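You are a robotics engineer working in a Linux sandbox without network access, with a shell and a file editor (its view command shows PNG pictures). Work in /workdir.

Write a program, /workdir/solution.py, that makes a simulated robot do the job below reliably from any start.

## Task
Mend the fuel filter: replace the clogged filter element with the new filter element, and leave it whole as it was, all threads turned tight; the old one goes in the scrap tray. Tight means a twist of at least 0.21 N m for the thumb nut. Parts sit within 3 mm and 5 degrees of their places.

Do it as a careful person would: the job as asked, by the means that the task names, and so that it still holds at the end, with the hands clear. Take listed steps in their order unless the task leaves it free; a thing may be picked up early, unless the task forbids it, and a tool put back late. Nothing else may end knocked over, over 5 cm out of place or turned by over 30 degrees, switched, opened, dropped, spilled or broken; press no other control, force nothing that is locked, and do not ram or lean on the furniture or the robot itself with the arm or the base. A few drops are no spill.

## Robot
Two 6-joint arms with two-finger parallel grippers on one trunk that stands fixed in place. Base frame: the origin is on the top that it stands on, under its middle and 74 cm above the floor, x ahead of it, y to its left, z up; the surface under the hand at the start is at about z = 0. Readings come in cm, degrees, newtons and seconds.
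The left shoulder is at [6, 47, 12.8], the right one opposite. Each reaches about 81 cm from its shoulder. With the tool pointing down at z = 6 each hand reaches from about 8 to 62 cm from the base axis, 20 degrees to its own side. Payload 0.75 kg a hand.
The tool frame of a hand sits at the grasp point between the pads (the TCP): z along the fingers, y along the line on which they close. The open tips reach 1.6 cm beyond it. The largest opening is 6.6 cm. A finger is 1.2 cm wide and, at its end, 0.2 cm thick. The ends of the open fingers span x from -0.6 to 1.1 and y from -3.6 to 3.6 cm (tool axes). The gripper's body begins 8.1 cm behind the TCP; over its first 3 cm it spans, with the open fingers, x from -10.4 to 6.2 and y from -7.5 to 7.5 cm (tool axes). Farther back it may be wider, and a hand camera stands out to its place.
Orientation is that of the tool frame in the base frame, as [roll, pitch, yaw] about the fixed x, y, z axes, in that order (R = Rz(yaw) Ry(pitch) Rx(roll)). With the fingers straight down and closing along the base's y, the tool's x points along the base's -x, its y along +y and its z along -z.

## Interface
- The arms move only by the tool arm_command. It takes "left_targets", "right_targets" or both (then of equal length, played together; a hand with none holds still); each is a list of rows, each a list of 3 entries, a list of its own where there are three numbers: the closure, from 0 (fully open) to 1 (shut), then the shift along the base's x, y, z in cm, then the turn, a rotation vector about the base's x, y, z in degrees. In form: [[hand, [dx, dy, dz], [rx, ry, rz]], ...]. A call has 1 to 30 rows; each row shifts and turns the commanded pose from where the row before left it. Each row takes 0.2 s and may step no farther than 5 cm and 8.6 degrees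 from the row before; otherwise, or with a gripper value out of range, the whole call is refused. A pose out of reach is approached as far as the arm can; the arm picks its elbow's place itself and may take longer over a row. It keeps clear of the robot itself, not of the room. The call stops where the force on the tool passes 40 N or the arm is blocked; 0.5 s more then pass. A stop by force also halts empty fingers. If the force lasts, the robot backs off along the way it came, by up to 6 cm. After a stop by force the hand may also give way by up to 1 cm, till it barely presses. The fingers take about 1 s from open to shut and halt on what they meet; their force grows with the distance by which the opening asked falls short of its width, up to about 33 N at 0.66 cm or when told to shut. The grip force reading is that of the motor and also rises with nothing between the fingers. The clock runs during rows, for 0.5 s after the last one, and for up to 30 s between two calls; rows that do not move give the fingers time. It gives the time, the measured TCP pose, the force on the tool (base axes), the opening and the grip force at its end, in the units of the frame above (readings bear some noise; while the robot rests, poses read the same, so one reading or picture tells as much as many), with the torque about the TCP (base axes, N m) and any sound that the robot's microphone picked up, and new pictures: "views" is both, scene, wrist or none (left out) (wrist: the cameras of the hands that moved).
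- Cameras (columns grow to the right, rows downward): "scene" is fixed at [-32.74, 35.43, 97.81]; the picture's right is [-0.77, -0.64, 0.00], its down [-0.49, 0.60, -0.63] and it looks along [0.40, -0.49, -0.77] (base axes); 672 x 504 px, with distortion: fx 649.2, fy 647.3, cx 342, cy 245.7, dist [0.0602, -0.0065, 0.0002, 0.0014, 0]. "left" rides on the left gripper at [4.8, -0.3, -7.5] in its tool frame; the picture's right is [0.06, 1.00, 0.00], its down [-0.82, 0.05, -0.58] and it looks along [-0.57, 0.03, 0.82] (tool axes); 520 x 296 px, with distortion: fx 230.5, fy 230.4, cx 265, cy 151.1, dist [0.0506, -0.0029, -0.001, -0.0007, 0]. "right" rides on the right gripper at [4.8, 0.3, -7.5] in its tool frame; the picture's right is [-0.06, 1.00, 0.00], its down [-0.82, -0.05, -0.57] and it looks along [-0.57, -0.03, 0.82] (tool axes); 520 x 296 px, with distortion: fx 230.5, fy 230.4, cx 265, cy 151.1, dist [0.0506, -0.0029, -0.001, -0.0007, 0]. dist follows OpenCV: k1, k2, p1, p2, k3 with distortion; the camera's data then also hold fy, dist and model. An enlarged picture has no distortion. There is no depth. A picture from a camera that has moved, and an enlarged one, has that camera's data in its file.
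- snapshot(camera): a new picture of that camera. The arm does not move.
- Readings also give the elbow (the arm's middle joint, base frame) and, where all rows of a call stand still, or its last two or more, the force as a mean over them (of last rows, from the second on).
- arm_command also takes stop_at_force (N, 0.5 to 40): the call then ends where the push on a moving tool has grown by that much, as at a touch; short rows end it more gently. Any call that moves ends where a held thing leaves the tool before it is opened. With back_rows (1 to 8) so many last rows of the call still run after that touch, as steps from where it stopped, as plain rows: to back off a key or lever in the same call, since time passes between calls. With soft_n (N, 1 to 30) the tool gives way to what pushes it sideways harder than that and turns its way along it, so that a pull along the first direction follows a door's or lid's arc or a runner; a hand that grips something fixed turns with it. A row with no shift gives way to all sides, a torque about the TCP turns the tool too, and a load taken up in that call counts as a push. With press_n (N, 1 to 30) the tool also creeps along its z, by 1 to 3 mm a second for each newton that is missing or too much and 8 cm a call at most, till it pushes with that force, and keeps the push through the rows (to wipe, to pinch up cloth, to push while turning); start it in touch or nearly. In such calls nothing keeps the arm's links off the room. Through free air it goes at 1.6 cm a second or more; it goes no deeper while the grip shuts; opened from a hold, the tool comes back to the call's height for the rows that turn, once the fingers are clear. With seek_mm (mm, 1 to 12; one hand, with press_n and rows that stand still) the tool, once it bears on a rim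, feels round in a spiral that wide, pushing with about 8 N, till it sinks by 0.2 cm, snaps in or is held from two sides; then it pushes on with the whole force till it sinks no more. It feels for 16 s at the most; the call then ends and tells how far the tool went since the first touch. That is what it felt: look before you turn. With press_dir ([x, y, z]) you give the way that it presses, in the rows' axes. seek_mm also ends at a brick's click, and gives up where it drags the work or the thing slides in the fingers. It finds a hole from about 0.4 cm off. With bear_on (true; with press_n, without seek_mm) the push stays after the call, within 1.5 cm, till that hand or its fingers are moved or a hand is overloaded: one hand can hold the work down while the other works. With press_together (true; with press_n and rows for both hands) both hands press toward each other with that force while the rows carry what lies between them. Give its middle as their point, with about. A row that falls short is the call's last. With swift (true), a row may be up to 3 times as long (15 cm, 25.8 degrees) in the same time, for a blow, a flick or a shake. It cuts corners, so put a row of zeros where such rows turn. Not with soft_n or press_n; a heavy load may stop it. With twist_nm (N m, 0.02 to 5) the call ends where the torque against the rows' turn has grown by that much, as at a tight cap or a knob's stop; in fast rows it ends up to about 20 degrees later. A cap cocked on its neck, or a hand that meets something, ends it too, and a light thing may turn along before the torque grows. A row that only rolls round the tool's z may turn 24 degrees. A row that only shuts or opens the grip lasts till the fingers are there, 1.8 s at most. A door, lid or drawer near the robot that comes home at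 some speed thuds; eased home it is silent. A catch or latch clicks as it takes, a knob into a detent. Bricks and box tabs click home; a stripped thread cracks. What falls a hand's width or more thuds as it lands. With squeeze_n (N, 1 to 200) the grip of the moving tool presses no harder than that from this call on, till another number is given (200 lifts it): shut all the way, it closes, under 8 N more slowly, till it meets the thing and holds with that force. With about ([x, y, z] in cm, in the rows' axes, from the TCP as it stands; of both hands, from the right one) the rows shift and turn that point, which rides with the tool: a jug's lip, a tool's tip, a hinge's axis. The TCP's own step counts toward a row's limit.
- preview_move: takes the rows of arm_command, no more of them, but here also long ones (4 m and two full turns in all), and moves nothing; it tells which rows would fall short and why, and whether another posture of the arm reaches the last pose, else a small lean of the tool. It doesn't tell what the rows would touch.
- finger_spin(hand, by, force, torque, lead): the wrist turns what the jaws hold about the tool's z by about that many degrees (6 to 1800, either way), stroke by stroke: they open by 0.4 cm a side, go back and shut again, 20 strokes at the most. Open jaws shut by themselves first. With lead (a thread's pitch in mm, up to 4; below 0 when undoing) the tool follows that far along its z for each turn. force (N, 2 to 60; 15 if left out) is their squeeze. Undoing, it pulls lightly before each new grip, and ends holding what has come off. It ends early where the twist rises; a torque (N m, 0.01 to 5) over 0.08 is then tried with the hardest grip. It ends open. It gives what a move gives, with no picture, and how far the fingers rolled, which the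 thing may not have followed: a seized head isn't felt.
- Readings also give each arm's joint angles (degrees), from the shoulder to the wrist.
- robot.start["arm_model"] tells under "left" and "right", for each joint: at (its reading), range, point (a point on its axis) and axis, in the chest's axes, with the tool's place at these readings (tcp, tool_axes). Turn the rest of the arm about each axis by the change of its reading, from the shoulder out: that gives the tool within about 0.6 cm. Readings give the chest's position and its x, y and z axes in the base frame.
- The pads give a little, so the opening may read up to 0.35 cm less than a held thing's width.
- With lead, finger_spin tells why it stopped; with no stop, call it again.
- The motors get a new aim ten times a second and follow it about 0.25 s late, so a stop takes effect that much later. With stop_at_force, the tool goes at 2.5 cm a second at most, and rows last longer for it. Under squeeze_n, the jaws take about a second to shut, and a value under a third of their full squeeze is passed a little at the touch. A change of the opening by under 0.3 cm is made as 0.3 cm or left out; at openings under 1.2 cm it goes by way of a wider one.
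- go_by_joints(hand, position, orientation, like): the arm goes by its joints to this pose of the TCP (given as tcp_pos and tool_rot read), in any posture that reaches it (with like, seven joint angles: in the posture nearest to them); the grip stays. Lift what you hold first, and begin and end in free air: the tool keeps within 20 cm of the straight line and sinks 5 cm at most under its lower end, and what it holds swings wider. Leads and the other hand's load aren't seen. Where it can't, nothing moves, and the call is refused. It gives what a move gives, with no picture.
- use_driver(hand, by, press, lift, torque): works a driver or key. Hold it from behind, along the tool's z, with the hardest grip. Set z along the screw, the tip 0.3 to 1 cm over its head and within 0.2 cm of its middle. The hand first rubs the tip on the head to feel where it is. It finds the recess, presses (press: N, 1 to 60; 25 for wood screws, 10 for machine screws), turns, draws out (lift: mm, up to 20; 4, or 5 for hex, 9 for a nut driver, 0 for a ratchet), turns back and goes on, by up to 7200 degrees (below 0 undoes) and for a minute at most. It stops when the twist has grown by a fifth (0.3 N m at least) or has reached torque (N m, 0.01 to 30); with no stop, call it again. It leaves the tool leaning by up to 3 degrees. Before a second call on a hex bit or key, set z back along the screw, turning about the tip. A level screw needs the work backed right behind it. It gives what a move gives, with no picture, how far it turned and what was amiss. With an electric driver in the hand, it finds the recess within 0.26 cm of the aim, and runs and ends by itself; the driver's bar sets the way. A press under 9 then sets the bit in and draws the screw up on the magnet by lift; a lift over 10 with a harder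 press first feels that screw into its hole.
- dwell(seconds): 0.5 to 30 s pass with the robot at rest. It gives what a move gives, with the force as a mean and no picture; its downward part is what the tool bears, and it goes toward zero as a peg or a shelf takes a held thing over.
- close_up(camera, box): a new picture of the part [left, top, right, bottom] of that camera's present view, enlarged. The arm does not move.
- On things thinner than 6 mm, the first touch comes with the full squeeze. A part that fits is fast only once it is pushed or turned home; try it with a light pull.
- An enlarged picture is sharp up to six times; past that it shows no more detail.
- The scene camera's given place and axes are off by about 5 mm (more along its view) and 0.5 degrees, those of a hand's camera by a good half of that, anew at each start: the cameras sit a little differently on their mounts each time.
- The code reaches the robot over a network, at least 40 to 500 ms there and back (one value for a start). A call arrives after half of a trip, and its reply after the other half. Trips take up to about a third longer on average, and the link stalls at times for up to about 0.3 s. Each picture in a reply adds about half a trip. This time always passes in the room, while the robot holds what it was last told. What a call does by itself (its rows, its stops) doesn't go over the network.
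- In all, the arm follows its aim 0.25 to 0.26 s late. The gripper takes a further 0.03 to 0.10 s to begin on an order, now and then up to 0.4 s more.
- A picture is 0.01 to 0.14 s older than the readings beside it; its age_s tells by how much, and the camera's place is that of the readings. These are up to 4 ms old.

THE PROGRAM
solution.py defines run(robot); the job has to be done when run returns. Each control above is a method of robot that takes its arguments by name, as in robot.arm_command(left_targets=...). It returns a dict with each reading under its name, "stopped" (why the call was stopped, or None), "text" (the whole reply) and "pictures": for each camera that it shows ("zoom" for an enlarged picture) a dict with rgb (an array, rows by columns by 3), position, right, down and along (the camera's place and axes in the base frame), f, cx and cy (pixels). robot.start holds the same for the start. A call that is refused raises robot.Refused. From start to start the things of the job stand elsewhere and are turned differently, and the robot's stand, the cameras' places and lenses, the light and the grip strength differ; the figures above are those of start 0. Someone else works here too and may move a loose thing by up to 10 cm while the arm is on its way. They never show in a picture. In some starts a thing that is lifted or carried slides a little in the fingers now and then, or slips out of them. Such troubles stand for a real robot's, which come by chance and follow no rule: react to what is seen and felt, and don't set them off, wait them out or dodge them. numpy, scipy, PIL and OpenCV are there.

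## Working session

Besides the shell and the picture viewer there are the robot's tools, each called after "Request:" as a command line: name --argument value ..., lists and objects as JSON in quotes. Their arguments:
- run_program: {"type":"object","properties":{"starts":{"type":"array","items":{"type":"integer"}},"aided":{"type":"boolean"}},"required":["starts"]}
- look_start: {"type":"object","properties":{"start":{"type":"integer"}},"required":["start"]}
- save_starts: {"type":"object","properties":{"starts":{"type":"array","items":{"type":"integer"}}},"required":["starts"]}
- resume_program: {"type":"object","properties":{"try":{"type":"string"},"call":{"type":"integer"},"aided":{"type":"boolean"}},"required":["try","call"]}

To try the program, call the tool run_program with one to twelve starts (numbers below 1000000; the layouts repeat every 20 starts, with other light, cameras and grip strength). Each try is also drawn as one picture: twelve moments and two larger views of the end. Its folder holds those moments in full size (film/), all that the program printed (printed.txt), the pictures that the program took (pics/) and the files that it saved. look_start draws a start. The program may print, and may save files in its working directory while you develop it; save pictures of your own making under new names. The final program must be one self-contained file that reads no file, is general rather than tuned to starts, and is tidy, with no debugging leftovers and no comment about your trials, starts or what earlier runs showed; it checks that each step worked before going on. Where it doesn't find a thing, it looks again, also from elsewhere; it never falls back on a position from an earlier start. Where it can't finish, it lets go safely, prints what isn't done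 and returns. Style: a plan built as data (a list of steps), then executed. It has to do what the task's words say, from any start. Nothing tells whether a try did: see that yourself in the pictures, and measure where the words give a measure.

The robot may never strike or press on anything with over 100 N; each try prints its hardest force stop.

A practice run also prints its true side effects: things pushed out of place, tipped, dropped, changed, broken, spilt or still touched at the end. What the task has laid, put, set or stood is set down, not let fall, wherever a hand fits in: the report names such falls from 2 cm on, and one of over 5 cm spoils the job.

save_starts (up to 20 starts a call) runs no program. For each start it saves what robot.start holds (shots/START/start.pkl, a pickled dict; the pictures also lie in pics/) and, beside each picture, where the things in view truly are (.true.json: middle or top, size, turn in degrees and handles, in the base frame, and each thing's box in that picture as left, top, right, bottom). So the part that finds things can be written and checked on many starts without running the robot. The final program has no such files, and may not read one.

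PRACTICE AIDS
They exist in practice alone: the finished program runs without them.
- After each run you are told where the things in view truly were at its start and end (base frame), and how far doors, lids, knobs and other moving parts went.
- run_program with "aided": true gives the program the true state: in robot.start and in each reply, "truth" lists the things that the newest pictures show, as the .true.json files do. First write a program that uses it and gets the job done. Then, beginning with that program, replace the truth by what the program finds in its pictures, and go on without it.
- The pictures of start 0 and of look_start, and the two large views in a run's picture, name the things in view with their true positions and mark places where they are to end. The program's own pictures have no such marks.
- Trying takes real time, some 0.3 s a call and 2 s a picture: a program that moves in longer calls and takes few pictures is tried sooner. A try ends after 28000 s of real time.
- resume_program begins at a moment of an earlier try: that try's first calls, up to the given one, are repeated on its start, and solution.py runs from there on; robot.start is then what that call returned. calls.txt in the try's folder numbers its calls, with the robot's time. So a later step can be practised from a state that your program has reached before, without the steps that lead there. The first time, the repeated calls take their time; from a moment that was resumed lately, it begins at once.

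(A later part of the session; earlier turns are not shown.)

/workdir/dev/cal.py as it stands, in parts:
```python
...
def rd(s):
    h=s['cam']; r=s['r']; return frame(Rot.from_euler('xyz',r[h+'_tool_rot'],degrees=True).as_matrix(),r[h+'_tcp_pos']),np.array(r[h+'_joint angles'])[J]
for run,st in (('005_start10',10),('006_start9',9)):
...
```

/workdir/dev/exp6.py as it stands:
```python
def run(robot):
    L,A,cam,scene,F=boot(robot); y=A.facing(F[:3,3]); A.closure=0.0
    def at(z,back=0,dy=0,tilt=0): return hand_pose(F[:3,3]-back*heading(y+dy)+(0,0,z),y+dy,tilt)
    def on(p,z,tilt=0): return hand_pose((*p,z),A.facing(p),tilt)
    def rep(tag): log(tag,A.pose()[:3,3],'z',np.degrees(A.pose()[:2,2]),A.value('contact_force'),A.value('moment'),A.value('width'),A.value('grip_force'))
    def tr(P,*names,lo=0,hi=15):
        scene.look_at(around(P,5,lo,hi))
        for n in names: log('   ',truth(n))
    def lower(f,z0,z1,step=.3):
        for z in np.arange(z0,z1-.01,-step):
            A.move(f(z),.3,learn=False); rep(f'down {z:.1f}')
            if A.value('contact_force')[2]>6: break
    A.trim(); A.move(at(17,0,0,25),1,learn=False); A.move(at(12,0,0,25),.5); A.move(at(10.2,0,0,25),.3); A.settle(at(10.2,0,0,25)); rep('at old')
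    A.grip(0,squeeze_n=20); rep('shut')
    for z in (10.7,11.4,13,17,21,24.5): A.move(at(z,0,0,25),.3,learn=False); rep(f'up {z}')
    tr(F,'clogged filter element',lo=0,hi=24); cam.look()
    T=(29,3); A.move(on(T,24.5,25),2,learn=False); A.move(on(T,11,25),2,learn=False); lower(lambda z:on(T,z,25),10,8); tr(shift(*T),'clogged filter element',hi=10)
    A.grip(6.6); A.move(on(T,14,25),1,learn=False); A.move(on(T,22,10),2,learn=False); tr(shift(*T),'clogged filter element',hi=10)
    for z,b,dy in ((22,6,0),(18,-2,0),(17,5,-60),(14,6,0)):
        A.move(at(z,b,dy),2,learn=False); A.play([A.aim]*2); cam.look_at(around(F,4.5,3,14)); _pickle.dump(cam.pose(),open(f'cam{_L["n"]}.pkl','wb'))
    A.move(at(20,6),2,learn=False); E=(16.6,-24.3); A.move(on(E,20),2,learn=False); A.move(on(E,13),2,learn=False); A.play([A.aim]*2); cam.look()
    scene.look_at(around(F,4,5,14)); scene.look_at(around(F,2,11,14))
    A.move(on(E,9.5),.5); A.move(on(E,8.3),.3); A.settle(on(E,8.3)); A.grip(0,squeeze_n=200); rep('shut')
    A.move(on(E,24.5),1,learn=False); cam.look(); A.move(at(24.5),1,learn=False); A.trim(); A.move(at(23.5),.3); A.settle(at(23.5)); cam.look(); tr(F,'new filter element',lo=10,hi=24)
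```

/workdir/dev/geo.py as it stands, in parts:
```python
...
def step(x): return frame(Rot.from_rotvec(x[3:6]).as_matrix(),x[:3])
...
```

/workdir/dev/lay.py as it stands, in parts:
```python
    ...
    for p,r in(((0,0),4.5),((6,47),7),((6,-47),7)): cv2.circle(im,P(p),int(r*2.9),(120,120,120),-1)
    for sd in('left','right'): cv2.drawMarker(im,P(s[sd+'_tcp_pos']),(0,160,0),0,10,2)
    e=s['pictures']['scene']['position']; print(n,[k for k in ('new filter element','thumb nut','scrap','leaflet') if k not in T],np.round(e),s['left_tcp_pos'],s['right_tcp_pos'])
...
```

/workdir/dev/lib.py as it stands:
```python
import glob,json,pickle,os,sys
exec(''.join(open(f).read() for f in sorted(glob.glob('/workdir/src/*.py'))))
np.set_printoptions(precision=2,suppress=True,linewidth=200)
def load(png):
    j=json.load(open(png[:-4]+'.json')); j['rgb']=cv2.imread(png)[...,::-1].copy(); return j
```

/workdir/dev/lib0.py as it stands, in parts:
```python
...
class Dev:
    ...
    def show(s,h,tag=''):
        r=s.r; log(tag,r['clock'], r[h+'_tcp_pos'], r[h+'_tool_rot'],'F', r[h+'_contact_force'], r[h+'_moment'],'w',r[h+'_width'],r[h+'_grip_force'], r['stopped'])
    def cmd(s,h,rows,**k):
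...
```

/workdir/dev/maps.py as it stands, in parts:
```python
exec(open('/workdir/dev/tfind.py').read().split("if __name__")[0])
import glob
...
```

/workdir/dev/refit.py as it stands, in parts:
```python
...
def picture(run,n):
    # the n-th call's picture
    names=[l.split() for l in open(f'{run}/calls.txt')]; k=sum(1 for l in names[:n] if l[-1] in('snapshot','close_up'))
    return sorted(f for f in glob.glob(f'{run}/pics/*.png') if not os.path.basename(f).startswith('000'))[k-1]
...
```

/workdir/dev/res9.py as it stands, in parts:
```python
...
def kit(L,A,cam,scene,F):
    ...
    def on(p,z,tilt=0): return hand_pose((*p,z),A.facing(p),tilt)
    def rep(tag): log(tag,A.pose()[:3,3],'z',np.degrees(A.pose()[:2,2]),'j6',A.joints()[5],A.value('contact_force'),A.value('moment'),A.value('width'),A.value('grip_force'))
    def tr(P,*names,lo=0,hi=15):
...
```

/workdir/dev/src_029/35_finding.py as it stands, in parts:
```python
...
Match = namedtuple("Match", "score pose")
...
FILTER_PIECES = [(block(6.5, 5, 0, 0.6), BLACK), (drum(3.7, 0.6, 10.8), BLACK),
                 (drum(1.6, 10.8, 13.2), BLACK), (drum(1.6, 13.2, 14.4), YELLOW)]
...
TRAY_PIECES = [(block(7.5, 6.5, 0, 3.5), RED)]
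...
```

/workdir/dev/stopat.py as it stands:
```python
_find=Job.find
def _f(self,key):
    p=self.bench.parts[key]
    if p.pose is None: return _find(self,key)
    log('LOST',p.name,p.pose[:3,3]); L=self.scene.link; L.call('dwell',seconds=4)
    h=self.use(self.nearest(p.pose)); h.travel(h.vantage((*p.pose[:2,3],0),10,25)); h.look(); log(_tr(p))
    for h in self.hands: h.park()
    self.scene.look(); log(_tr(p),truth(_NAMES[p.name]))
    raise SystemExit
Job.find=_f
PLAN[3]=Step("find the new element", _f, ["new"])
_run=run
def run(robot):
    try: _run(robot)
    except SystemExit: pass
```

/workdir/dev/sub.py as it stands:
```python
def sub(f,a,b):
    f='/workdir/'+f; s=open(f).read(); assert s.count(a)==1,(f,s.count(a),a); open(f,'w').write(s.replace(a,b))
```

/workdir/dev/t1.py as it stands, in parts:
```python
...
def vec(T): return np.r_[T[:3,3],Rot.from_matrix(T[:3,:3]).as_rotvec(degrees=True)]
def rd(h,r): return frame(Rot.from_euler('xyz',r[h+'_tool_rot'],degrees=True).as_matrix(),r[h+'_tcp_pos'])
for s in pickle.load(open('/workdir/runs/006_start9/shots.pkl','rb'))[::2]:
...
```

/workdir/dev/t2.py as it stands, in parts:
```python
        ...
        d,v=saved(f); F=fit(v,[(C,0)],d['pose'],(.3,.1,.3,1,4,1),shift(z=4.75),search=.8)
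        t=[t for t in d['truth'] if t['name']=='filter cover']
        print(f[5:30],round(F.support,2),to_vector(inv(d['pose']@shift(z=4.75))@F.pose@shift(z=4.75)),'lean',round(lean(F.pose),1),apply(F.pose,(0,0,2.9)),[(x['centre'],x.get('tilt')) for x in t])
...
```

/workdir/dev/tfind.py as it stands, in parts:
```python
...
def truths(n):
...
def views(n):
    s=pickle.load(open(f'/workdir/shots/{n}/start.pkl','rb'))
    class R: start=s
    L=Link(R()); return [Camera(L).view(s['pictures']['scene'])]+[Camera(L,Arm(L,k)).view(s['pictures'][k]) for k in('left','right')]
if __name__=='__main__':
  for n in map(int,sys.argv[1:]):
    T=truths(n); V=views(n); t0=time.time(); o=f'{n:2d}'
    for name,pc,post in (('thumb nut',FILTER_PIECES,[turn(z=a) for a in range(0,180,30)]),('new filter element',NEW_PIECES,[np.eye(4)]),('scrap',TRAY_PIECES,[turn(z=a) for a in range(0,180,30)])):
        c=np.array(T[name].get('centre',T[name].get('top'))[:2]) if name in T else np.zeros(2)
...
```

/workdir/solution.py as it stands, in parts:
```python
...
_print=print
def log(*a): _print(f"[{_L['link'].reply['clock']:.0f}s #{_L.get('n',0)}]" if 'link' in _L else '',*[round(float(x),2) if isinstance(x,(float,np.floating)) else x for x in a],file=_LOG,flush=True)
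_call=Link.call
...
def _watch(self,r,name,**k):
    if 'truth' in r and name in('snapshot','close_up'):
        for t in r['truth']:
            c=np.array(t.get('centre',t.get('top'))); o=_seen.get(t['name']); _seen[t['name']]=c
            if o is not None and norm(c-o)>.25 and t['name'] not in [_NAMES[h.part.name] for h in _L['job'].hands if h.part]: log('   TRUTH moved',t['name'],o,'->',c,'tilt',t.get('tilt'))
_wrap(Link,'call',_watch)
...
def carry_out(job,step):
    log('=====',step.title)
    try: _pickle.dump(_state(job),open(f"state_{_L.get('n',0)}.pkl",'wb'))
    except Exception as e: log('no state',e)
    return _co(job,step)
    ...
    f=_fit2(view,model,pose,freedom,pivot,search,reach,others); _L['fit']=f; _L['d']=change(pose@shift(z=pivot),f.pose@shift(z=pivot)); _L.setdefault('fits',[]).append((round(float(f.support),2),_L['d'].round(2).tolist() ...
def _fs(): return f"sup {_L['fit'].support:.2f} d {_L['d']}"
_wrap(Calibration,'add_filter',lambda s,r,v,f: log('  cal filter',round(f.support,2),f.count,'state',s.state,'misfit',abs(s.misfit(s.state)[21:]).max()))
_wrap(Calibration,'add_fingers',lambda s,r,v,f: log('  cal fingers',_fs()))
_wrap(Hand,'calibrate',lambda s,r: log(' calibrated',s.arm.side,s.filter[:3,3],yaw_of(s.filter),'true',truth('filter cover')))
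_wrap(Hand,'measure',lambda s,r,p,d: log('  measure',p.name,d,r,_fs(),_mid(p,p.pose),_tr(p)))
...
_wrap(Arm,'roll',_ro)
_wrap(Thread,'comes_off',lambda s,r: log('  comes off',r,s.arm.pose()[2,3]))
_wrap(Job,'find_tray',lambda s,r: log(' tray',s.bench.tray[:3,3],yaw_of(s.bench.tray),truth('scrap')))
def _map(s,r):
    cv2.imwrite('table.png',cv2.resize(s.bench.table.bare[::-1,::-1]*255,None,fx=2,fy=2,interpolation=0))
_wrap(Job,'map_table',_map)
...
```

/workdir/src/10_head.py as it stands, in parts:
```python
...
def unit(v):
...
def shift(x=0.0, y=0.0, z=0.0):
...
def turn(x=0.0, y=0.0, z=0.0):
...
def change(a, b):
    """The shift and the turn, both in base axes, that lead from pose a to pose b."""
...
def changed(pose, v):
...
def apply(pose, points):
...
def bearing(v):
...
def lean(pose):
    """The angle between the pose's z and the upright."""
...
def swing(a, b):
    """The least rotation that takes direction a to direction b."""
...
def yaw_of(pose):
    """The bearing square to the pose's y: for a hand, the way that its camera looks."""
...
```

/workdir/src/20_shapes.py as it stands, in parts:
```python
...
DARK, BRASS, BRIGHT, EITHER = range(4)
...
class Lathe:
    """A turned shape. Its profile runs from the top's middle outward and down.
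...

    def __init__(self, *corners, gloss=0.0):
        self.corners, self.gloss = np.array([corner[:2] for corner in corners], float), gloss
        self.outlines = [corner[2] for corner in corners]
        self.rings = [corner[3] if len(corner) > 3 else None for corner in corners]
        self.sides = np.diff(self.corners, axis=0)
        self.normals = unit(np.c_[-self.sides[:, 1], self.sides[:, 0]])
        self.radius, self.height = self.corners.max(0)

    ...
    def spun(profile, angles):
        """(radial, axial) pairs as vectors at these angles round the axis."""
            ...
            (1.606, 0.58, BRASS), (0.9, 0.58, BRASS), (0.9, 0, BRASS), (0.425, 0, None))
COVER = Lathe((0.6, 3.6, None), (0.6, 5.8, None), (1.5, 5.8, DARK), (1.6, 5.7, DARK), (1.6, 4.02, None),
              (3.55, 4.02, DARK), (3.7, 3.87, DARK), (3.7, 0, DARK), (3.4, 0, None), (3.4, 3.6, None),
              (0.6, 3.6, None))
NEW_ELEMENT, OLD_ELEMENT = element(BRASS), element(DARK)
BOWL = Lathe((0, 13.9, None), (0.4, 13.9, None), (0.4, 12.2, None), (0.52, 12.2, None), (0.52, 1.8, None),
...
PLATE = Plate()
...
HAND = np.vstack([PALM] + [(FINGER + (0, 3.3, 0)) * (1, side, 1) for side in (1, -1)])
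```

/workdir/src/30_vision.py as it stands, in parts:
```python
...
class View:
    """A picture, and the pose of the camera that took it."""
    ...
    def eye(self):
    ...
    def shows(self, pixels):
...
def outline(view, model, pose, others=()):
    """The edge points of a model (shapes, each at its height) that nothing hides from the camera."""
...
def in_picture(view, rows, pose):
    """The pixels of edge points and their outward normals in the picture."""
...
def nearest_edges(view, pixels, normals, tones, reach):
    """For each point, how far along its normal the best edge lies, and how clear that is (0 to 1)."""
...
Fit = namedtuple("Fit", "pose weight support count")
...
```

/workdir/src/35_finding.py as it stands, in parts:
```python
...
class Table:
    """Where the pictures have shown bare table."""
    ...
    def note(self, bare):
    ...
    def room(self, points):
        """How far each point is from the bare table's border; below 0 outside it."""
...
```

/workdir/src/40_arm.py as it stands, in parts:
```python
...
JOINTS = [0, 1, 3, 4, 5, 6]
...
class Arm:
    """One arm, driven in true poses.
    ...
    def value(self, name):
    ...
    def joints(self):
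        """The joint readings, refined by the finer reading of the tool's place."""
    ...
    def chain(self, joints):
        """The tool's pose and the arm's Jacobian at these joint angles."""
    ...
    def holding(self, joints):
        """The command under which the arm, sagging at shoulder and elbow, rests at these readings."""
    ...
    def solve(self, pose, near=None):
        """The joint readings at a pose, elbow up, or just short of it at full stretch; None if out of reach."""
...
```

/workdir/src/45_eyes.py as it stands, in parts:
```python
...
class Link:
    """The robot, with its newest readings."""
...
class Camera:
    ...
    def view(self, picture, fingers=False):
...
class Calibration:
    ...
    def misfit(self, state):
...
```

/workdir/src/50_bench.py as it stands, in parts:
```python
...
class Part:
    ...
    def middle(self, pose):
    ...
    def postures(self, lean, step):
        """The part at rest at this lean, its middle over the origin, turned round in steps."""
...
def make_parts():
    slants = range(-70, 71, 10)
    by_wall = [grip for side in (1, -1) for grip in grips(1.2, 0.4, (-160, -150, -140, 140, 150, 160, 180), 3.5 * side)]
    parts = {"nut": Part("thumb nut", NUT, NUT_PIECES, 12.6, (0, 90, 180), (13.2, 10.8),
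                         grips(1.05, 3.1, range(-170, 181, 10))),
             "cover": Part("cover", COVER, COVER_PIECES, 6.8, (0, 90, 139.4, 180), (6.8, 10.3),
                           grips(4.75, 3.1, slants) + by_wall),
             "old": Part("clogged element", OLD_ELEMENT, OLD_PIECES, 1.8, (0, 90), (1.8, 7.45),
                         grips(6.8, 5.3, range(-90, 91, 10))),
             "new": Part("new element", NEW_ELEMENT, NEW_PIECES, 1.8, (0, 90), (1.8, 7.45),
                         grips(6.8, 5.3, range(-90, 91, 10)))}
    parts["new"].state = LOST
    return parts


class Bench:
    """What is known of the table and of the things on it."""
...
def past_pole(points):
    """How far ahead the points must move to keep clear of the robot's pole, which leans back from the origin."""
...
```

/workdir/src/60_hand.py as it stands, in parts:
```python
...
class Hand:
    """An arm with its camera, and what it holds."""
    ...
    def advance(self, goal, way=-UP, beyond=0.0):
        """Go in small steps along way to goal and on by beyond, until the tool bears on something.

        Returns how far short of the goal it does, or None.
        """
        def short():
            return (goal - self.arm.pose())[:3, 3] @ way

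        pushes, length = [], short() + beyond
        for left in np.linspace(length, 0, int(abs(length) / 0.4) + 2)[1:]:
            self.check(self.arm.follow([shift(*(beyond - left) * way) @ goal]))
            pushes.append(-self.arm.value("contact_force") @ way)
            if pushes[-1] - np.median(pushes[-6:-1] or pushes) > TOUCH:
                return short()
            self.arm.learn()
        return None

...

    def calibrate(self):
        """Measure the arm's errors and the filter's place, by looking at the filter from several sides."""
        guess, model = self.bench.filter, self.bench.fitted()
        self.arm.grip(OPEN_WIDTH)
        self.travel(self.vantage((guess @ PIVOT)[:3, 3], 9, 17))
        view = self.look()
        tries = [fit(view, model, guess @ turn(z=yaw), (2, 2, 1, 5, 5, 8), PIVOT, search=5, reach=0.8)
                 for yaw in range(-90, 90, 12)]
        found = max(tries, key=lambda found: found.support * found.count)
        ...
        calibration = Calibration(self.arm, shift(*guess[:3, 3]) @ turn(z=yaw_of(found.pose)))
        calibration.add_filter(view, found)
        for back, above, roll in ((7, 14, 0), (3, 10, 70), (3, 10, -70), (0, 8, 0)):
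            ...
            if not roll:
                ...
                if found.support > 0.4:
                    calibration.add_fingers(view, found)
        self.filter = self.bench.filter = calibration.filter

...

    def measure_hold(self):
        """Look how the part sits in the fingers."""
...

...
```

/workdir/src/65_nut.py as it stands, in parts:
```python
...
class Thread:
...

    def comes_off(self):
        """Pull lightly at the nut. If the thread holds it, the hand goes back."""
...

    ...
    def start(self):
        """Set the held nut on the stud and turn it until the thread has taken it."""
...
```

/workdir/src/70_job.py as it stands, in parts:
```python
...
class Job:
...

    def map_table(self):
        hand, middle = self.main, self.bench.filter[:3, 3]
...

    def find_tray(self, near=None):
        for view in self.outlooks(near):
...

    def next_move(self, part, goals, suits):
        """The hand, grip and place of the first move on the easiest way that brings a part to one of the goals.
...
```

View /workdir/pics/m.png

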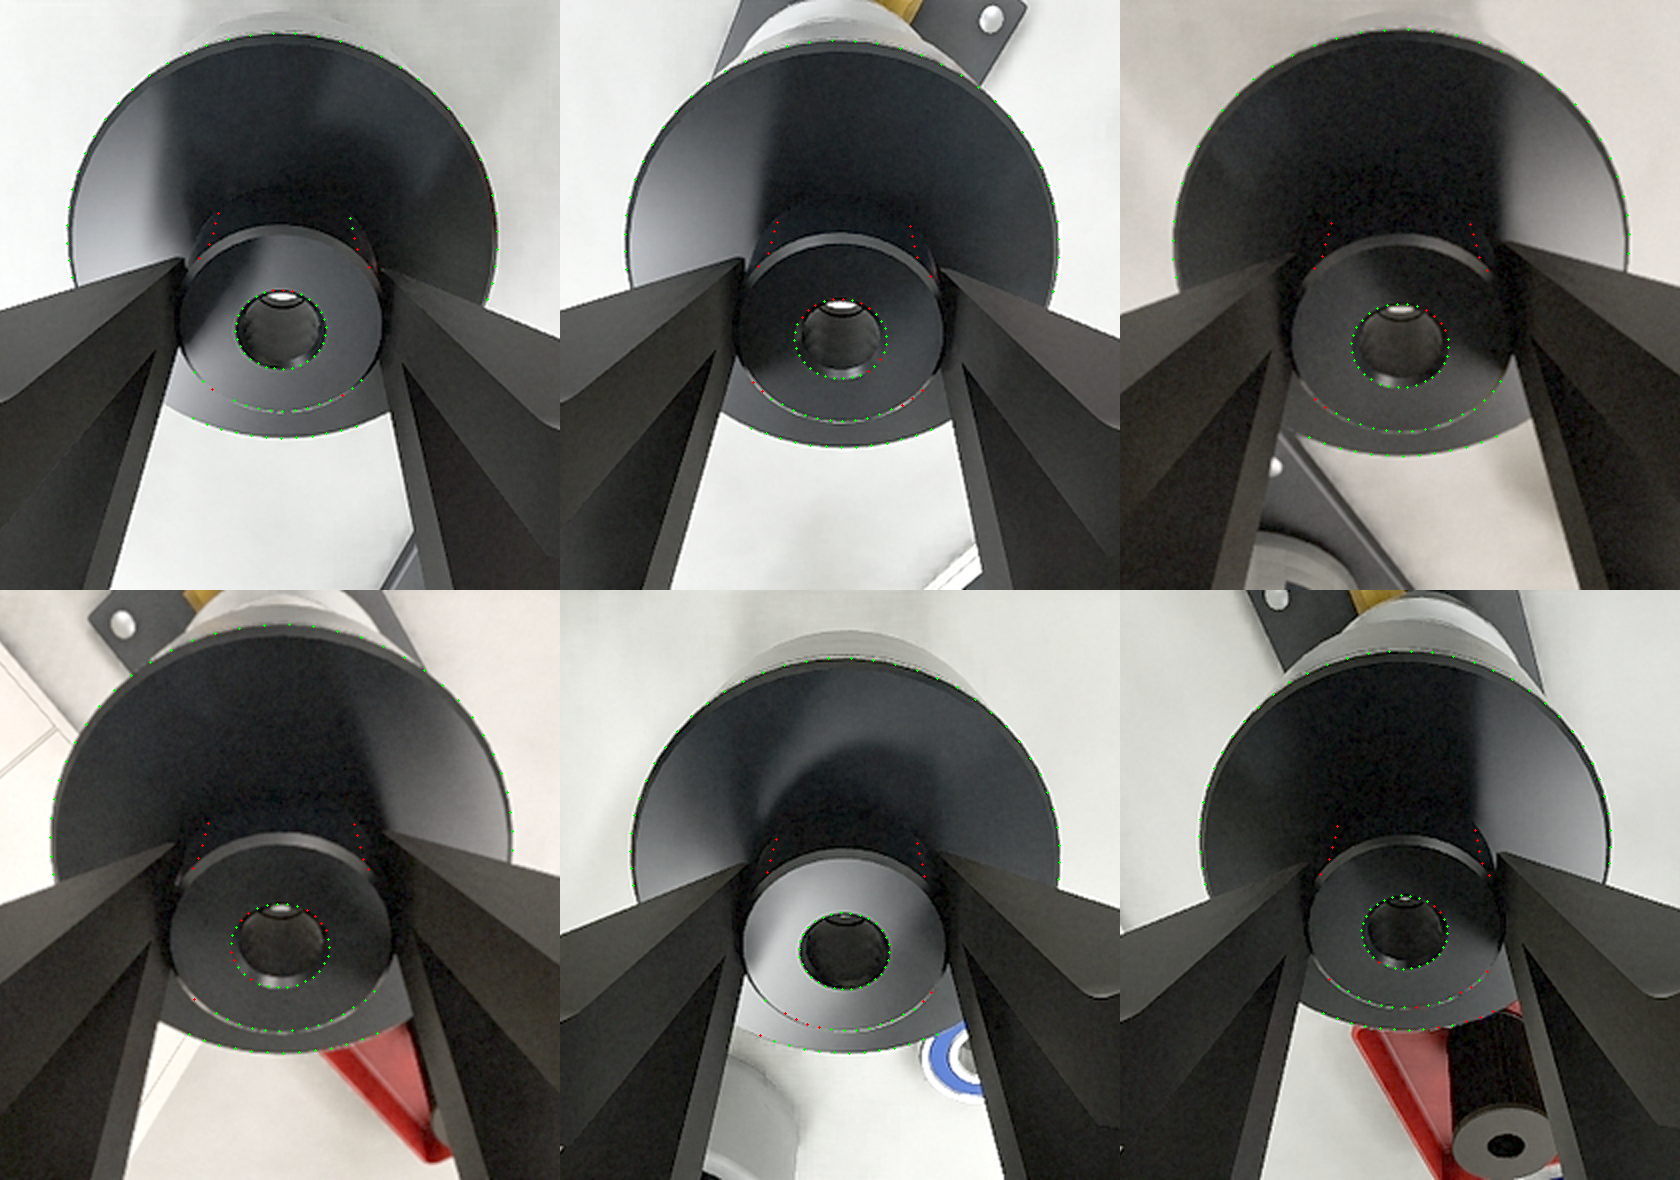

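```bash
cd /workdir; rm -f dev/stopat.py; cat > /tmp/e.py <<'EOF'
exec(open('/workdir/dev/sub.py').read())
f='src/20_shapes.py'
sub(f,'''COVER = Lathe((0.6, 3.6, None), (0.6, 5.8, None), (1.5, 5.8, DARK), (1.6, 5.7, DARK), (1.6, 4.02, None),
              (3.55, 4.02, DARK), (3.7, 3.87, DARK), (3.7, 0, DARK), (3.4, 0, None), (3.4, 3.6, None),
              (0.6, 3.6, None))
''','''COVER = Lathe((0.6, 3.6, None), (0.6, 5.72, None), (0.68, 5.8, None, EITHER), (1.5, 5.8, DARK), (1.6, 5.7, DARK),
              (1.6, 4.02, None), (3.55, 4.02, DARK), (3.7, 3.87, DARK), (3.7, 0, DARK), (3.4, 0, None),
              (3.4, 3.6, None), (0.6, 3.6, None), gloss=0.2)
''')
EOF
python3 /tmp/e.py
cat > dev/dbg.py <<'EOF'
import time as _time, pickle as _pickle, os as _os, io as _io
_LOG=open('log.txt','a'); np.set_printoptions(precision=2,suppress=True,linewidth=220)
_L={}
_print=print
def log(*a): _print(f"[{_L['link'].reply['clock']:.0f}s #{_L.get('n',0)}]" if 'link' in _L else '',*[round(float(x),2) if isinstance(x,(float,np.floating)) else x for x in a],file=_LOG,flush=True)
def print(*a): log('PRINT',*a); _print(*a)
_call=Link.call
def _c(self,name,**k):
    _L['link']=self; _L['n']=_L.get('n',0)+1
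    try: r=_call(self,name,**k)
    except Trouble: _L['n']-=1; raise
    if r.get('stopped'): log('STOPPED',name,r['stopped'])
    for key in r:
        if 'sound' in key or 'heard' in key: log('SOUND',key,r[key])
    if 'reach' in r['text'] or 'would meet' in r['text']: log('TEXT',[l for l in r['text'].split('\n') if 'reach' in l or 'would meet' in l])
    if name in('close_up','snapshot'): _L['pic']=_L['n']; _L['npic']=_L.get('npic',0)+1
    return r
Link.call=_c
_View=View.__init__
def _vi(self,*a): _View(self,*a); self.n=_L.get('pic',0); self.truth=_L['link'].reply.get('truth') if 'link' in _L else None
View.__init__=_vi
_fit=fit
def _shapes(): return {id(v):k for k,v in globals().items() if isinstance(v,(Lathe,Flat))}
def fit(view,model,pose,freedom,pivot,search=0.0,reach=0.4,others=()):
    f=_fit(view,model,pose,freedom,pivot,search,reach,others)
    _L['fit']=f; _L['d']=change(pose@pivot,f.pose@pivot); _L.setdefault('fits',[]).append((round(float(f.support),2),_L['d'].round(2).tolist()))
    if _L.get('nosave'): return f
    _os.makedirs('fits',exist_ok=True); _L['k']=_L.get('k',0)+1; name=f"fits/{view.n:03d}_{_L['k']:03d}"
    im=np.ascontiguousarray(view.rgb[...,::-1]); rows=outline(view,model,f.pose,others)
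    if len(rows):
        px,n=in_picture(view,rows,f.pose); off,cl=nearest_edges(view,px,n,rows[:,9],2.0); ok=view.shows(px)
        for p,o,c in zip(px[ok],off[ok],cl[ok]): cv2.circle(im,(int(round(p[0])),int(round(p[1]))),1,(0,255,0) if c>.15 and abs(o)<1.3 else (0,0,255),-1)
    cv2.putText(im,f'{name[5:]} {f.support:.2f} {f.count}',(80,12),0,.4,(255,0,255)); cv2.imwrite(name+'.jpg',im)
    names=_shapes()
    _pickle.dump(dict(pic=view.n,cam=view.pose,K=view.matrix,dist=view.distortion,blind=np.packbits(view.blind>0),model=[(names.get(id(s),'F'),z) for s,z in model],pose=pose,freedom=freedom,pivot=pivot,search=search,reach=reach,
        others=[(names.get(id(s)),p) for s,p in others],out=f.pose,support=f.support,truth=view.truth),open(name+'.pkl','wb'))
    return f
def truth(name):
    for t in _L['link'].reply.get('truth',[]):
        if t['name']==name: return t
_NAMES={'thumb nut':'thumb nut','cover':'filter cover','clogged element':'clogged filter element','new element':'new filter element'}
def _tr(part):
    t=truth(_NAMES[part.name])
    return 'true -' if not t else f"true {t['centre']} tilt {t.get('tilt')} yaw {t.get('yaw')}"
def _ps(part,pose): return f"{part.middle(pose)} lean {lean(pose):.0f} to {bearing(pose[:3,2]):.0f}"
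def _wrap(cls,name,after=None,before=None):
    f=getattr(cls,name)
    def g(self,*a,**k):
        if before: before(self,*a,**k)
        r=f(self,*a,**k)
        if after: after(self,r,*a,**k)
        return r
    setattr(cls,name,g)
_seen={}
def _watch(self,r,name,**k):
    if 'truth' in r and name in('snapshot','close_up'):
        for t in r['truth']:
            c=np.array(t.get('centre',t.get('top'))); o=_seen.get(t['name']); _seen[t['name']]=c
            if o is not None and norm(c-o)>.25 and t['name'] not in [_NAMES[h.part.name] for h in _L['job'].hands if h.part]: log('   TRUTH moved',t['name'],o,'->',c,'tilt',t.get('tilt'))
_wrap(Link,'call',_watch)
def _job(self,r,robot):
    _L['job']=self; _L['link']=self.scene.link
    for t in robot.start.get('truth',[]): _seen[t['name']]=np.array(t.get('centre',t.get('top')))
_wrap(Job,'__init__',_job)
def _globals(): return {k:v for k,v in globals().items() if isinstance(v,(Lathe,Flat)) or (isinstance(v,type) and k in('Job','Bench','Table','Part','Hand','Arm','Camera','Link','Thread','Grip')) or k.endswith('_PIECES')}
def save_state(job):
    ids={id(v):k for k,v in _globals().items()}; ids[id(job.scene.link.robot)]='robot'
    class P(_pickle.Pickler):
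        def persistent_id(s,o): return ids.get(id(o))
    P(open(f"state_{_L.get('n',0)}.pkl",'wb')).dump(job)
def restore(robot,path):
    G=dict(_globals(),robot=robot)
    class U(_pickle.Unpickler):
        def persistent_load(s,k): return G[k]
    job=U(open(path,'rb')).load(); job.scene.link.reply.update(robot.start); _L['job']=job; _L['link']=job.scene.link; _L['n']=int(path.split('_')[-1][:-4])
    for k,p in make_parts().items():
        q=job.bench.parts[k]; q.leans,q.perches,q.grips,q.upright=p.leans,p.perches,p.grips,p.upright
    return job
_co=carry_out
def carry_out(job,step):
    log('=====',step.title)
    try: save_state(job)
    except Exception as e: log('no state',e)
    return _co(job,step)
def _fs(): return f"sup {_L['fit'].support:.2f} d {_L['d']}"
_wrap(Calibration,'add_filter',lambda s,r,v,f: log('  cal filter',round(f.support,2),f.count,'state',s.state,'misfit',abs(s.misfit(s.state)[21:]).max()))
_wrap(Calibration,'add_fingers',lambda s,r,v,f: log('  cal fingers',_fs()))
_wrap(Hand,'calibrate',lambda s,r: log(' calibrated',s.arm.side,s.filter[:3,3],yaw_of(s.filter),'true',(truth('filter cover') or {}).get('centre')))
_wrap(Hand,'measure',lambda s,r,p,d: log('  measure',p.name,d,r,_fs(),_ps(p,p.pose),_tr(p)))
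_wrap(Hand,'measure_hold',lambda s,r: log('  hold',s.part.name,_fs(),_ps(s.part,s.arm.pose()@s.hold),_tr(s.part)))
_wrap(Hand,'seated',lambda s,r,p: log('  seated',p.name,r,_L['fits'][-2:],_tr(p)))
_wrap(Hand,'travel',lambda s,r,g: log('  travel',s.arm.side,g[:3,3],'tilt',round(180-lean(g)),'j6',round(s.arm.joints()[5]),'err',change(g,s.arm.pose())))
_wrap(Hand,'settle',lambda s,r,g,w=0: log('  settle',change(g,s.arm.pose()),'F',s.arm.value('contact_force')))
_wrap(Hand,'shut_on',lambda s,r,p,h: log(' closed',p.name,s.arm.value('width'),s.arm.value('grip_force')))
_wrap(Hand,'release',lambda s,r,st: log(' released',r.name,st,_ps(r,r.pose)))
_wrap(Hand,'inspect',lambda s,r,p,n: log(' inspected',p.name,n,r,_ps(p,p.pose) if r else '',_tr(p)))
def _nm(s,r,part,goals,suits): log(' next move',part.name,r[0].arm.side,'grip tilt',r[1].tilt,'w',r[1].width,'to',_ps(part,r[2]),'goal' if any(r[2] is g for g in goals) else 'STOP',f"cpu {_time.process_time()-_L['t0']:.1f}")
_wrap(Job,'next_move',_nm,lambda *a:_L.update(t0=_time.process_time()))
def _lo(s,g,*a,**k): _L['lo']=(g,[])
def _lo2(s,r,g,*a,**k):
    R=np.array(_L.pop('lo')[1]); log('  advance ->',r,'n',len(R),'end',R[-1,:3],'Fz',R[:,5].round().astype(int).tolist(),'Fxy',R[-1,3:5])
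_wrap(Hand,'advance',_lo2,_lo)
def _fo(s,r,*a,**k):
    if 'lo' in _L: _L['lo'][1].append(np.r_[change(_L['lo'][0],s.pose())[:3],s.value('contact_force')])
_wrap(Arm,'follow',_fo)
def _ro(s,r,angle,*a,**k):
    if s.closure==1: log('  roll',round(angle),'j6',round(s.joints()[5]),s.pose()[:3,3],'lean',np.degrees(s.pose()[:2,2]),'F',s.value('contact_force'),'Mz',float(s.value('moment')[2]),'w',s.value('width'))
_wrap(Arm,'roll',_ro)
_wrap(Thread,'comes_off',lambda s,r: log('  comes off',r,s.arm.pose()[2,3]))
_wrap(Job,'find_tray',lambda s,r,*a: log(' tray',s.bench.tray[:3,3],yaw_of(s.bench.tray),[(truth('scrap') or {}).get(k) for k in('top','yaw')]))
def _map(s,r):
    cv2.imwrite('table.png',cv2.resize(s.bench.table.bare[::-1,::-1]*255,None,fx=2,fy=2,interpolation=0))
_wrap(Job,'map_table',_map)
_ma=matches
def matches(view,pieces,postures,*a,**k):
    r=_ma(view,pieces,postures,*a,**k)
    if len(a)<2: log('  matches',[(round(float(m.score),2),m.pose[:2,3].round(1).tolist()) for m in r[:3]])
    return r
_ju=judge
def judge(views,part,guess,*a):
    r=_ju(views,part,guess,*a); log('   judge',part.name,_ps(part,guess),'->',_ps(part,r.pose),'score',r.score,[f[0] for f in _L['fits'][-2:]]); return r
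EOF
cat > dev/mock.py <<'EOF'
# kinematic dry run: perfect sight, simple contacts.  usage: mock.py [drop=key:call:lean] starts...
exec(open('/workdir/dev/tfind.py').read().split("if __name__")[0])
import traceback
NAMES={'nut':'thumb nut','cover':'filter cover','old':'clogged filter element','new':'new filter element'}
class Refused(Exception): pass
class Mock:
    Refused=Refused
    def __init__(s,n):
        s.start=pickle.load(open(f'/workdir/shots/{n}/start.pkl','rb')); T=truths(n); T.update({k:v for k,v in truths((n+20)%40).items() if k not in T}); s.T=T
        s.link=Link(s); s.A={k:Arm(s.link,k) for k in('left','right')}; [setattr(a,'span',a.span+.7) for a in s.A.values()]; s.cmd={k:a.aim for k,a in s.A.items()}; s.q={k:a.joints() for k,a in s.A.items()}
        s.F=shift(*T['thumb nut']['centre'][:2])@turn(z=T['thumb nut']['yaw']); s.tray=shift(*T['scrap']['top'][:2])@turn(z=T['scrap']['yaw'])
        s.parts=Bench().parts
        for k,p in s.parts.items(): p.pose=s.F@shift(z=p.seat)
        s.parts['new'].pose=shift(*T['new filter element']['centre'][:2]); s.held={'left':None,'right':None}; s.w={'left':6.6,'right':6.6}; s.t=0; s.n=0; s.pics=0; s.turns=0; s.trace=[]; s.low=9; s.drop=None; s.stopped=None; s.pole=0
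    def reply(s):
        r=dict(clock=s.t,stopped=s.stopped,text=''); s.stopped=None
        for k,a in s.A.items():
            p=a.chain(s.q[k])[0]; j=np.zeros(7); j[JOINTS]=s.q[k]
            r.update({k+'_tcp_pos':p[:3,3].tolist(),k+'_tool_rot':Rotation.from_matrix(p[:3,:3]).as_euler('xyz',degrees=True).tolist(),k+'_joint angles':j.tolist(),k+'_width':s.w[k],k+'_grip_force':0,k+'_contact_force':[0,0,s.f.get(k,0)],k+'_moment':[0,0,max(0,-s.turns*.02)]})
        return r
    f={}
    def arm_command(s,left_targets=None,right_targets=None,**o):
        k='left' if left_targets else 'right'; rows=left_targets or right_targets; a=s.A[k]; assert len(rows)<=30; s.n+=1; s.t+=.2*len(rows)+.8; s.f={}
        for c,d,r in rows:
            assert norm(d)<=5 and (norm(r)<=8.6 or (norm(r)<=24 and norm(d)==0 and abs(unit(np.array(r))@s.cmd[k][:3,2])>.999)),(d,r)
            s.cmd[k]=changed(s.cmd[k],np.r_[d,r]); q=a.solve(s.cmd[k],s.q[k]); assert q is not None,('unreach',s.cmd[k][:3,3],s.q[k])
            reach=norm(apply(a.chain(q)[0],a.wrist)[:2]-a.shoulder[:2]); q=q+np.array([0,.034*reach-.55,.7,0,0,0]); sl=np.array([.25,.7,.6,.2,.15,.3])
            q=np.clip(s.q[k],q-sl,q+sl); P=a.chain(q)[0]; h=s.held[k]
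            if h:
                p,H=h; foot=(P@H)[:3,3]; on=norm(foot[:2]-s.F[:2,3])<1 and lean(P@H)<10; lo=(p.seat if on else .4 if norm(foot[:2]-s.tray[:2,3])<6 else 0); hi=99
                if not on: foot=np.array([0,0,apply(P@H,np.vstack([Lathe.spun(c_,np.arange(36)*np.pi/18) for c_ in p.shape.corners]))[:,2].min()])
                if p is s.parts['nut'] and on:
                    if s.turns<2250 or (foot[2]<13.45 and (q[5]-s.q[k][5])*a.roll_sign>1): s.turns=min(2260,s.turns-(q[5]-s.q[k][5])*a.roll_sign)
                    lo=12.6+.8*s.turns/2250; hi=lo if s.turns<2250 else 99
                z=np.clip(foot[2],lo,hi)
                if z!=foot[2]: s.f={k:25*(z-foot[2])}; q=a.solve(shift(z=z-foot[2])@P,q); P=a.chain(q)[0]
                p.pose=P@H
                if s.drop and p is s.parts[s.drop[0]] and norm(foot[:2]-s.F[:2,3])>6 and p.pose[2,3]>9 and norm(p.pose[:2,3]-s.F[:2,3])>6:
                    p.pose=s.landing(p,s.drop[1]); out.append(f'DROP({p.middle(p.pose)[0]:.0f},{p.middle(p.pose)[1]:.0f},{bearing(p.pose[:3,2]):.0f})'); s.drop=None; s.held[k]=None; s.w[k]=0; s.stopped='the held thing left the tool'; s.q[k]=q; s.cmd[k]=a.holding(q); return s.reply()
            s.q[k]=q; s.trace.append((k,P)); s.pole=max(s.pole,past_pole(apply(P,HAND)))
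            L=s.T.get('leaflet')
            if L:
                x=apply(inv(shift(*L['centre'][:2])@turn(z=L['yaw']))@P,HAND); ins=(abs(x[:,0])<22)&(abs(x[:,1])<11)
                if ins.any(): s.low=min(s.low,(x[ins,2]-np.clip((x[ins,1]+9.65)*1.6,0,26.5)).min())
            if c==1 and not h:
                s.w[k]=0
                for p in s.parts.values():
                    for g in p.grips:
                        if norm(p.middle(P@g.hold)-p.middle(p.pose))<.6 and lean(inv(P@g.hold)@p.pose)<6: s.held[k]=(p,inv(P)@p.pose); s.w[k]=g.width
            elif c<1:
                if h and lean(h[0].pose)>5: pass
                s.held[k]=None; s.w[k]=6.6*(1-c)
        return s.reply()
    def landing(s,p,l):
        T=Table(); _add(T,None)
        while True:
            spot=s.F[:3,3]+rng.uniform(-22,22,3)*(1,1,0)
            if T.room(spot)>p.shape.radius+.5 and norm(spot-s.F[:3,3])<22: return shift(*spot)@turn(z=rng.uniform(0,360))@p.postures(l,360)[0]
    def snapshot(s,camera): s.pics+=1; s.n+=1; return dict(s.reply(),pictures={camera:s.start['pictures'][camera]})
    def close_up(s,camera,box): s.pics+=1; s.n+=1; return dict(s.reply(),pictures={'zoom':s.start['pictures'][camera]})
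def fit(view,model,pose,freedom,pivot,search=0.0,reach=0.4,others=()):
    if model[0][0] is PLATE: pose=R.F
    for p in R.parts.values():
        if model[0][0] is p.shape:
            if lean(inv(pose)@p.pose)>20 or norm(p.middle(pose)-p.middle(p.pose))>4: return Fit(pose,np.eye(6)*400,.1,10)
            pose=swing(pose[:3,2],p.pose[:3,2])@pose; pose[:3,3]=p.pose[:3,3]
    return Fit(pose,np.eye(6)*400,.9,100)
def matches(view,pieces,postures,*a):
    if pieces is FILTER_PIECES: return [Match(.8,R.F)]
    if pieces is TRAY_PIECES: return [Match(.8,R.tray)]
    p=[p for p in R.parts.values() if p.pieces is pieces][0]; best=min(postures,key=lambda q:lean(inv(q)@p.pose))
    return [Match(.8,shift(*p.middle(p.pose)[:2])@best)]
def _add(self,view):
    g=self.grid; ok=(norm(g-R.F[:3,3],axis=2)>8.5)&(norm(g,axis=2)>7)&(g[...,0]>R.F[0,3]-27)
    for k,t in R.T.items():
        x=apply(inv(shift(*t.get('centre',t.get('top'))[:2])@turn(z=t['yaw'])),g); ok&=~((abs(x[...,0])<t['size'][0]/2+1)&(abs(x[...,1])<t['size'][1]/2+1))
    self.note(np.uint8(ok))
Table.add=_add
_take=Hand.take
def take(s,p,g,*a,**k): _take(s,p,g,*a,**k); out.append(f"{s.arm.side[0]}{g.tilt:.0f}")
Hand.take=take
_sd=Hand.set_down
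def sd(s,p,*a,**k): _sd(s,p,*a,**k); out.append(f"({p[0,3]:.0f},{p[1,3]:.0f})"+(f'L{lean(p):.0f}' if lean(p)>1 else ''))
Hand.set_down=sd
_cal=Hand.calibrate
def cal(s): _cal(s); out.append('cal'+s.arm.side[0])
Hand.calibrate=cal
_print=print
def print(*a,**k):
    if not str(a[0]).startswith('Done'): out.append('['+' '.join(map(str,a))+']')
if __name__=='__main__':
  drop=[a for a in sys.argv[1:] if ':' in a]
  for n in [int(a) for a in sys.argv[1:] if ':' not in a]:
    R=Mock(n); out=[]; t0=time.time(); rng=np.random.default_rng(n)
    if drop: R.drop=(drop[0].split(':')[0],float(drop[0].split(':')[1]))
    try: run(R)
    except Exception: traceback.print_exc(limit=-4)
    _print(n,f'{R.t:.0f}s {R.n} calls {R.pics} pics, leaflet {R.low:.1f} pole {R.pole:.1f} cpu {time.time()-t0:.0f}',*out,flush=True)
EOF
python3 dev/mock.py 0 2 9
```

```text
0 710s 434 calls 43 pics, leaflet 9.0 pole 0.0 cpu 10 calr (0,-21) r0 (26,-20) r20 (15,10) call r0 r0 r0
2 724s 430 calls 43 pics, leaflet 9.0 pole 0.0 cpu 9 call calr (15,16) l0 (14,2) l0 (30,28) r20 l0 l0
9 667s 413 calls 36 pics, leaflet 9.0 pole 0.0 cpu 8 calr (15,-4) r0 (32,-30) r20 (30,8) r0 r0 r0
```

```bash
cd /workdir; (python3 dev/mock.py 0 1 2 3 4 5 6 7 8 9 > /tmp/a.txt &  python3 dev/mock.py 10 11 12 13 14 15 16 17 18 19 > /tmp/b.txt; wait); cat /tmp/a.txt /tmp/b.txt; python3 - <<'EOF'
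exec(open('/workdir/dev/tfind.py').read().split("if __name__")[0])
for n in range(20):
    T=truths(n); T.update({k:v for k,v in truths(n+20).items() if k not in T})
    print(n,{k.split()[0][:5]:[round(x) for x in t.get('centre',t.get('top'))[:2]] for k,t in T.items() if k not in('filter cover','clogged filter element')})
EOF
```

```text
0 710s 434 calls 43 pics, leaflet 9.0 pole 0.0 cpu 9 calr (0,-21) r0 (26,-20) r20 (15,10) call r0 r0 r0
1 725s 430 calls 43 pics, leaflet 9.0 pole 0.0 cpu 9 call calr (15,16) l0 (14,2) l0 (30,28) r20 l0 l0
2 724s 430 calls 43 pics, leaflet 9.0 pole 0.0 cpu 9 call calr (15,16) l0 (14,2) l0 (30,28) r20 l0 l0
3 667s 411 calls 36 pics, leaflet 9.0 pole 0.0 cpu 8 calr (15,-26) r0 (27,-32) r20 (30,8) r0 r0 r0
4 693s 426 calls 36 pics, leaflet 9.0 pole 0.0 cpu 8 call (15,16) l0 (14,0) l0 (30,28) l20 l0 l0
5 684s 422 calls 36 pics, leaflet 9.0 pole 0.0 cpu 8 calr (22,-30) r0 (-2,-18) r10 (20,4) r0 r0 r0
6 722s 429 calls 43 pics, leaflet 9.0 pole 0.0 cpu 9 call calr (15,16) l0 (14,2) l0 (30,28) r20 l0 l0
7 711s 434 calls 43 pics, leaflet 9.0 pole 0.0 cpu 9 calr (0,-21) r0 (24,-20) r20 (15,10) call r0 r0 r0
8 702s 427 calls 43 pics, leaflet 9.0 pole 0.0 cpu 9 calr (9,-26) r0 (0,-21) r20 (15,10) call r0 r0 r0
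9 667s 413 calls 36 pics, leaflet 9.0 pole 0.0 cpu 8 calr (15,-4) r0 (32,-30) r20 (30,8) r0 r0 r0
10 728s 430 calls 43 pics, leaflet 9.0 pole 0.0 cpu 9 call calr (15,16) l0 (40,12) l0 (30,28) r20 l0 l0
11 722s 430 calls 43 pics, leaflet 9.0 pole 0.0 cpu 9 call (15,16) l0 (40,12) l0 (30,28) calr r20 l0 l0
12 723s 430 calls 43 pics, leaflet 9.0 pole 0.0 cpu 9 call calr (15,16) l0 (14,2) l0 (30,28) r20 l0 l0
13 705s 429 calls 43 pics, leaflet 9.0 pole 0.0 cpu 9 calr (9,-26) r0 (0,-21) r20 (15,10) call r0 r0 r0
14 710s 429 calls 43 pics, leaflet 9.0 pole 0.0 cpu 9 calr (18,-26) r0 (-4,-18) r20 (15,10) call r0 r0 r0
15 704s 427 calls 43 pics, leaflet 9.0 pole 0.0 cpu 9 calr (0,-21) r0 (-8,-28) r20 (15,10) call r0 r0 r0
16 712s 432 calls 43 pics, leaflet 9.0 pole 0.0 cpu 9 calr (-2,-20) r0 (21,-30) r20 (15,10) call r0 r0 r0
17 665s 412 calls 36 pics, leaflet 9.0 pole 0.0 cpu 8 calr (15,-4) r0 (32,-30) r20 (30,8) r0 r0 r0
18 702s 427 calls 43 pics, leaflet 9.0 pole 0.0 cpu 9 calr (8,-26) r0 (-2,-20) r20 (15,10) call r0 r0 r0
19 714s 428 calls 43 pics, leaflet 9.0 pole 0.0 cpu 10 call (26,15) l0 (0,18) calr r10 (10,-18) l0 l0 l0
0 {'new': [13, -24], 'thumb': [12, -10], 'scrap': [15, 11], 'duct': [44, -65], 'valve': [14, 26], 'leafl': [40, -6]}
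1 {'new': [37, -14], 'thumb': [27, 5], 'scrap': [30, 26], 'valve': [29, 41], 'leafl': [59, -1], 'ball': [3, 9]}
2 {'new': [31, -15], 'thumb': [27, 5], 'scrap': [30, 26], 'leafl': [54, 9], 'valve': [29, 41], 'ball': [3, 9], 'duct': [59, -50]}
3 {'new': [13, -11], 'thumb': [27, -15], 'scrap': [30, 6], 'leafl': [45, -26], 'valve': [29, 21]}
4 {'new': [19, -10], 'thumb': [27, 5], 'scrap': [30, 26], 'valve': [29, 41], 'leafl': [50, -3], 'ball': [3, 9], 'duct': [59, -50]}
5 {'new': [8, -25], 'thumb': [17, -15], 'scrap': [20, 6], 'leafl': [43, -26], 'valve': [19, 21]}
6 {'new': [26, -14], 'thumb': [27, 5], 'scrap': [30, 26], 'leafl': [54, 0], 'valve': [29, 41], 'ball': [3, 9], 'duct': [59, -50]}
7 {'new': [14, -24], 'thumb': [12, -10], 'scrap': [15, 11], 'leafl': [42, -22], 'duct': [44, -65], 'valve': [14, 26]}
8 {'new': [22, -24], 'thumb': [12, -10], 'scrap': [15, 11], 'leafl': [40, -16], 'duct': [44, -65], 'valve': [14, 26]}
9 {'new': [16, -25], 'thumb': [27, -15], 'scrap': [30, 6], 'leafl': [54, -14], 'valve': [29, 21], 'ball': [3, -11]}
10 {'new': [28, -13], 'thumb': [27, 5], 'scrap': [30, 26], 'valve': [29, 41], 'leafl': [58, 2], 'ball': [3, 9], 'duct': [59, -50]}
11 {'new': [37, -12], 'thumb': [27, 5], 'scrap': [30, 26], 'leafl': [58, 8], 'valve': [29, 41], 'ball': [3, 9]}
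12 {'new': [22, -18], 'thumb': [27, 5], 'scrap': [30, 26], 'valve': [29, 41], 'leafl': [54, 7], 'ball': [3, 9]}
13 {'new': [21, -23], 'thumb': [12, -10], 'scrap': [15, 11], 'leafl': [42, -14], 'duct': [44, -65], 'valve': [14, 26]}
14 {'new': [6, -21], 'thumb': [12, -10], 'scrap': [15, 11], 'valve': [14, 26], 'duct': [44, -65], 'leafl': [42, -4]}
15 {'new': [15, -23], 'thumb': [12, -10], 'scrap': [15, 11], 'leafl': [39, -16], 'valve': [14, 26], 'duct': [44, -65]}
16 {'new': [11, -24], 'thumb': [12, -10], 'scrap': [15, 11], 'duct': [44, -65], 'leafl': [34, -1], 'valve': [14, 26]}
17 {'new': [16, -23], 'thumb': [27, -15], 'scrap': [30, 6], 'valve': [29, 21], 'leafl': [53, -8], 'ball': [3, -11]}
18 {'new': [20, -26], 'thumb': [12, -10], 'scrap': [15, 11], 'valve': [14, 26], 'leafl': [40, -1], 'duct': [44, -65]}
19 {'new': [11, 19], 'thumb': [13, 5], 'scrap': [10, -16], 'ball': [37, 1], 'valve': [11, -31]}
```

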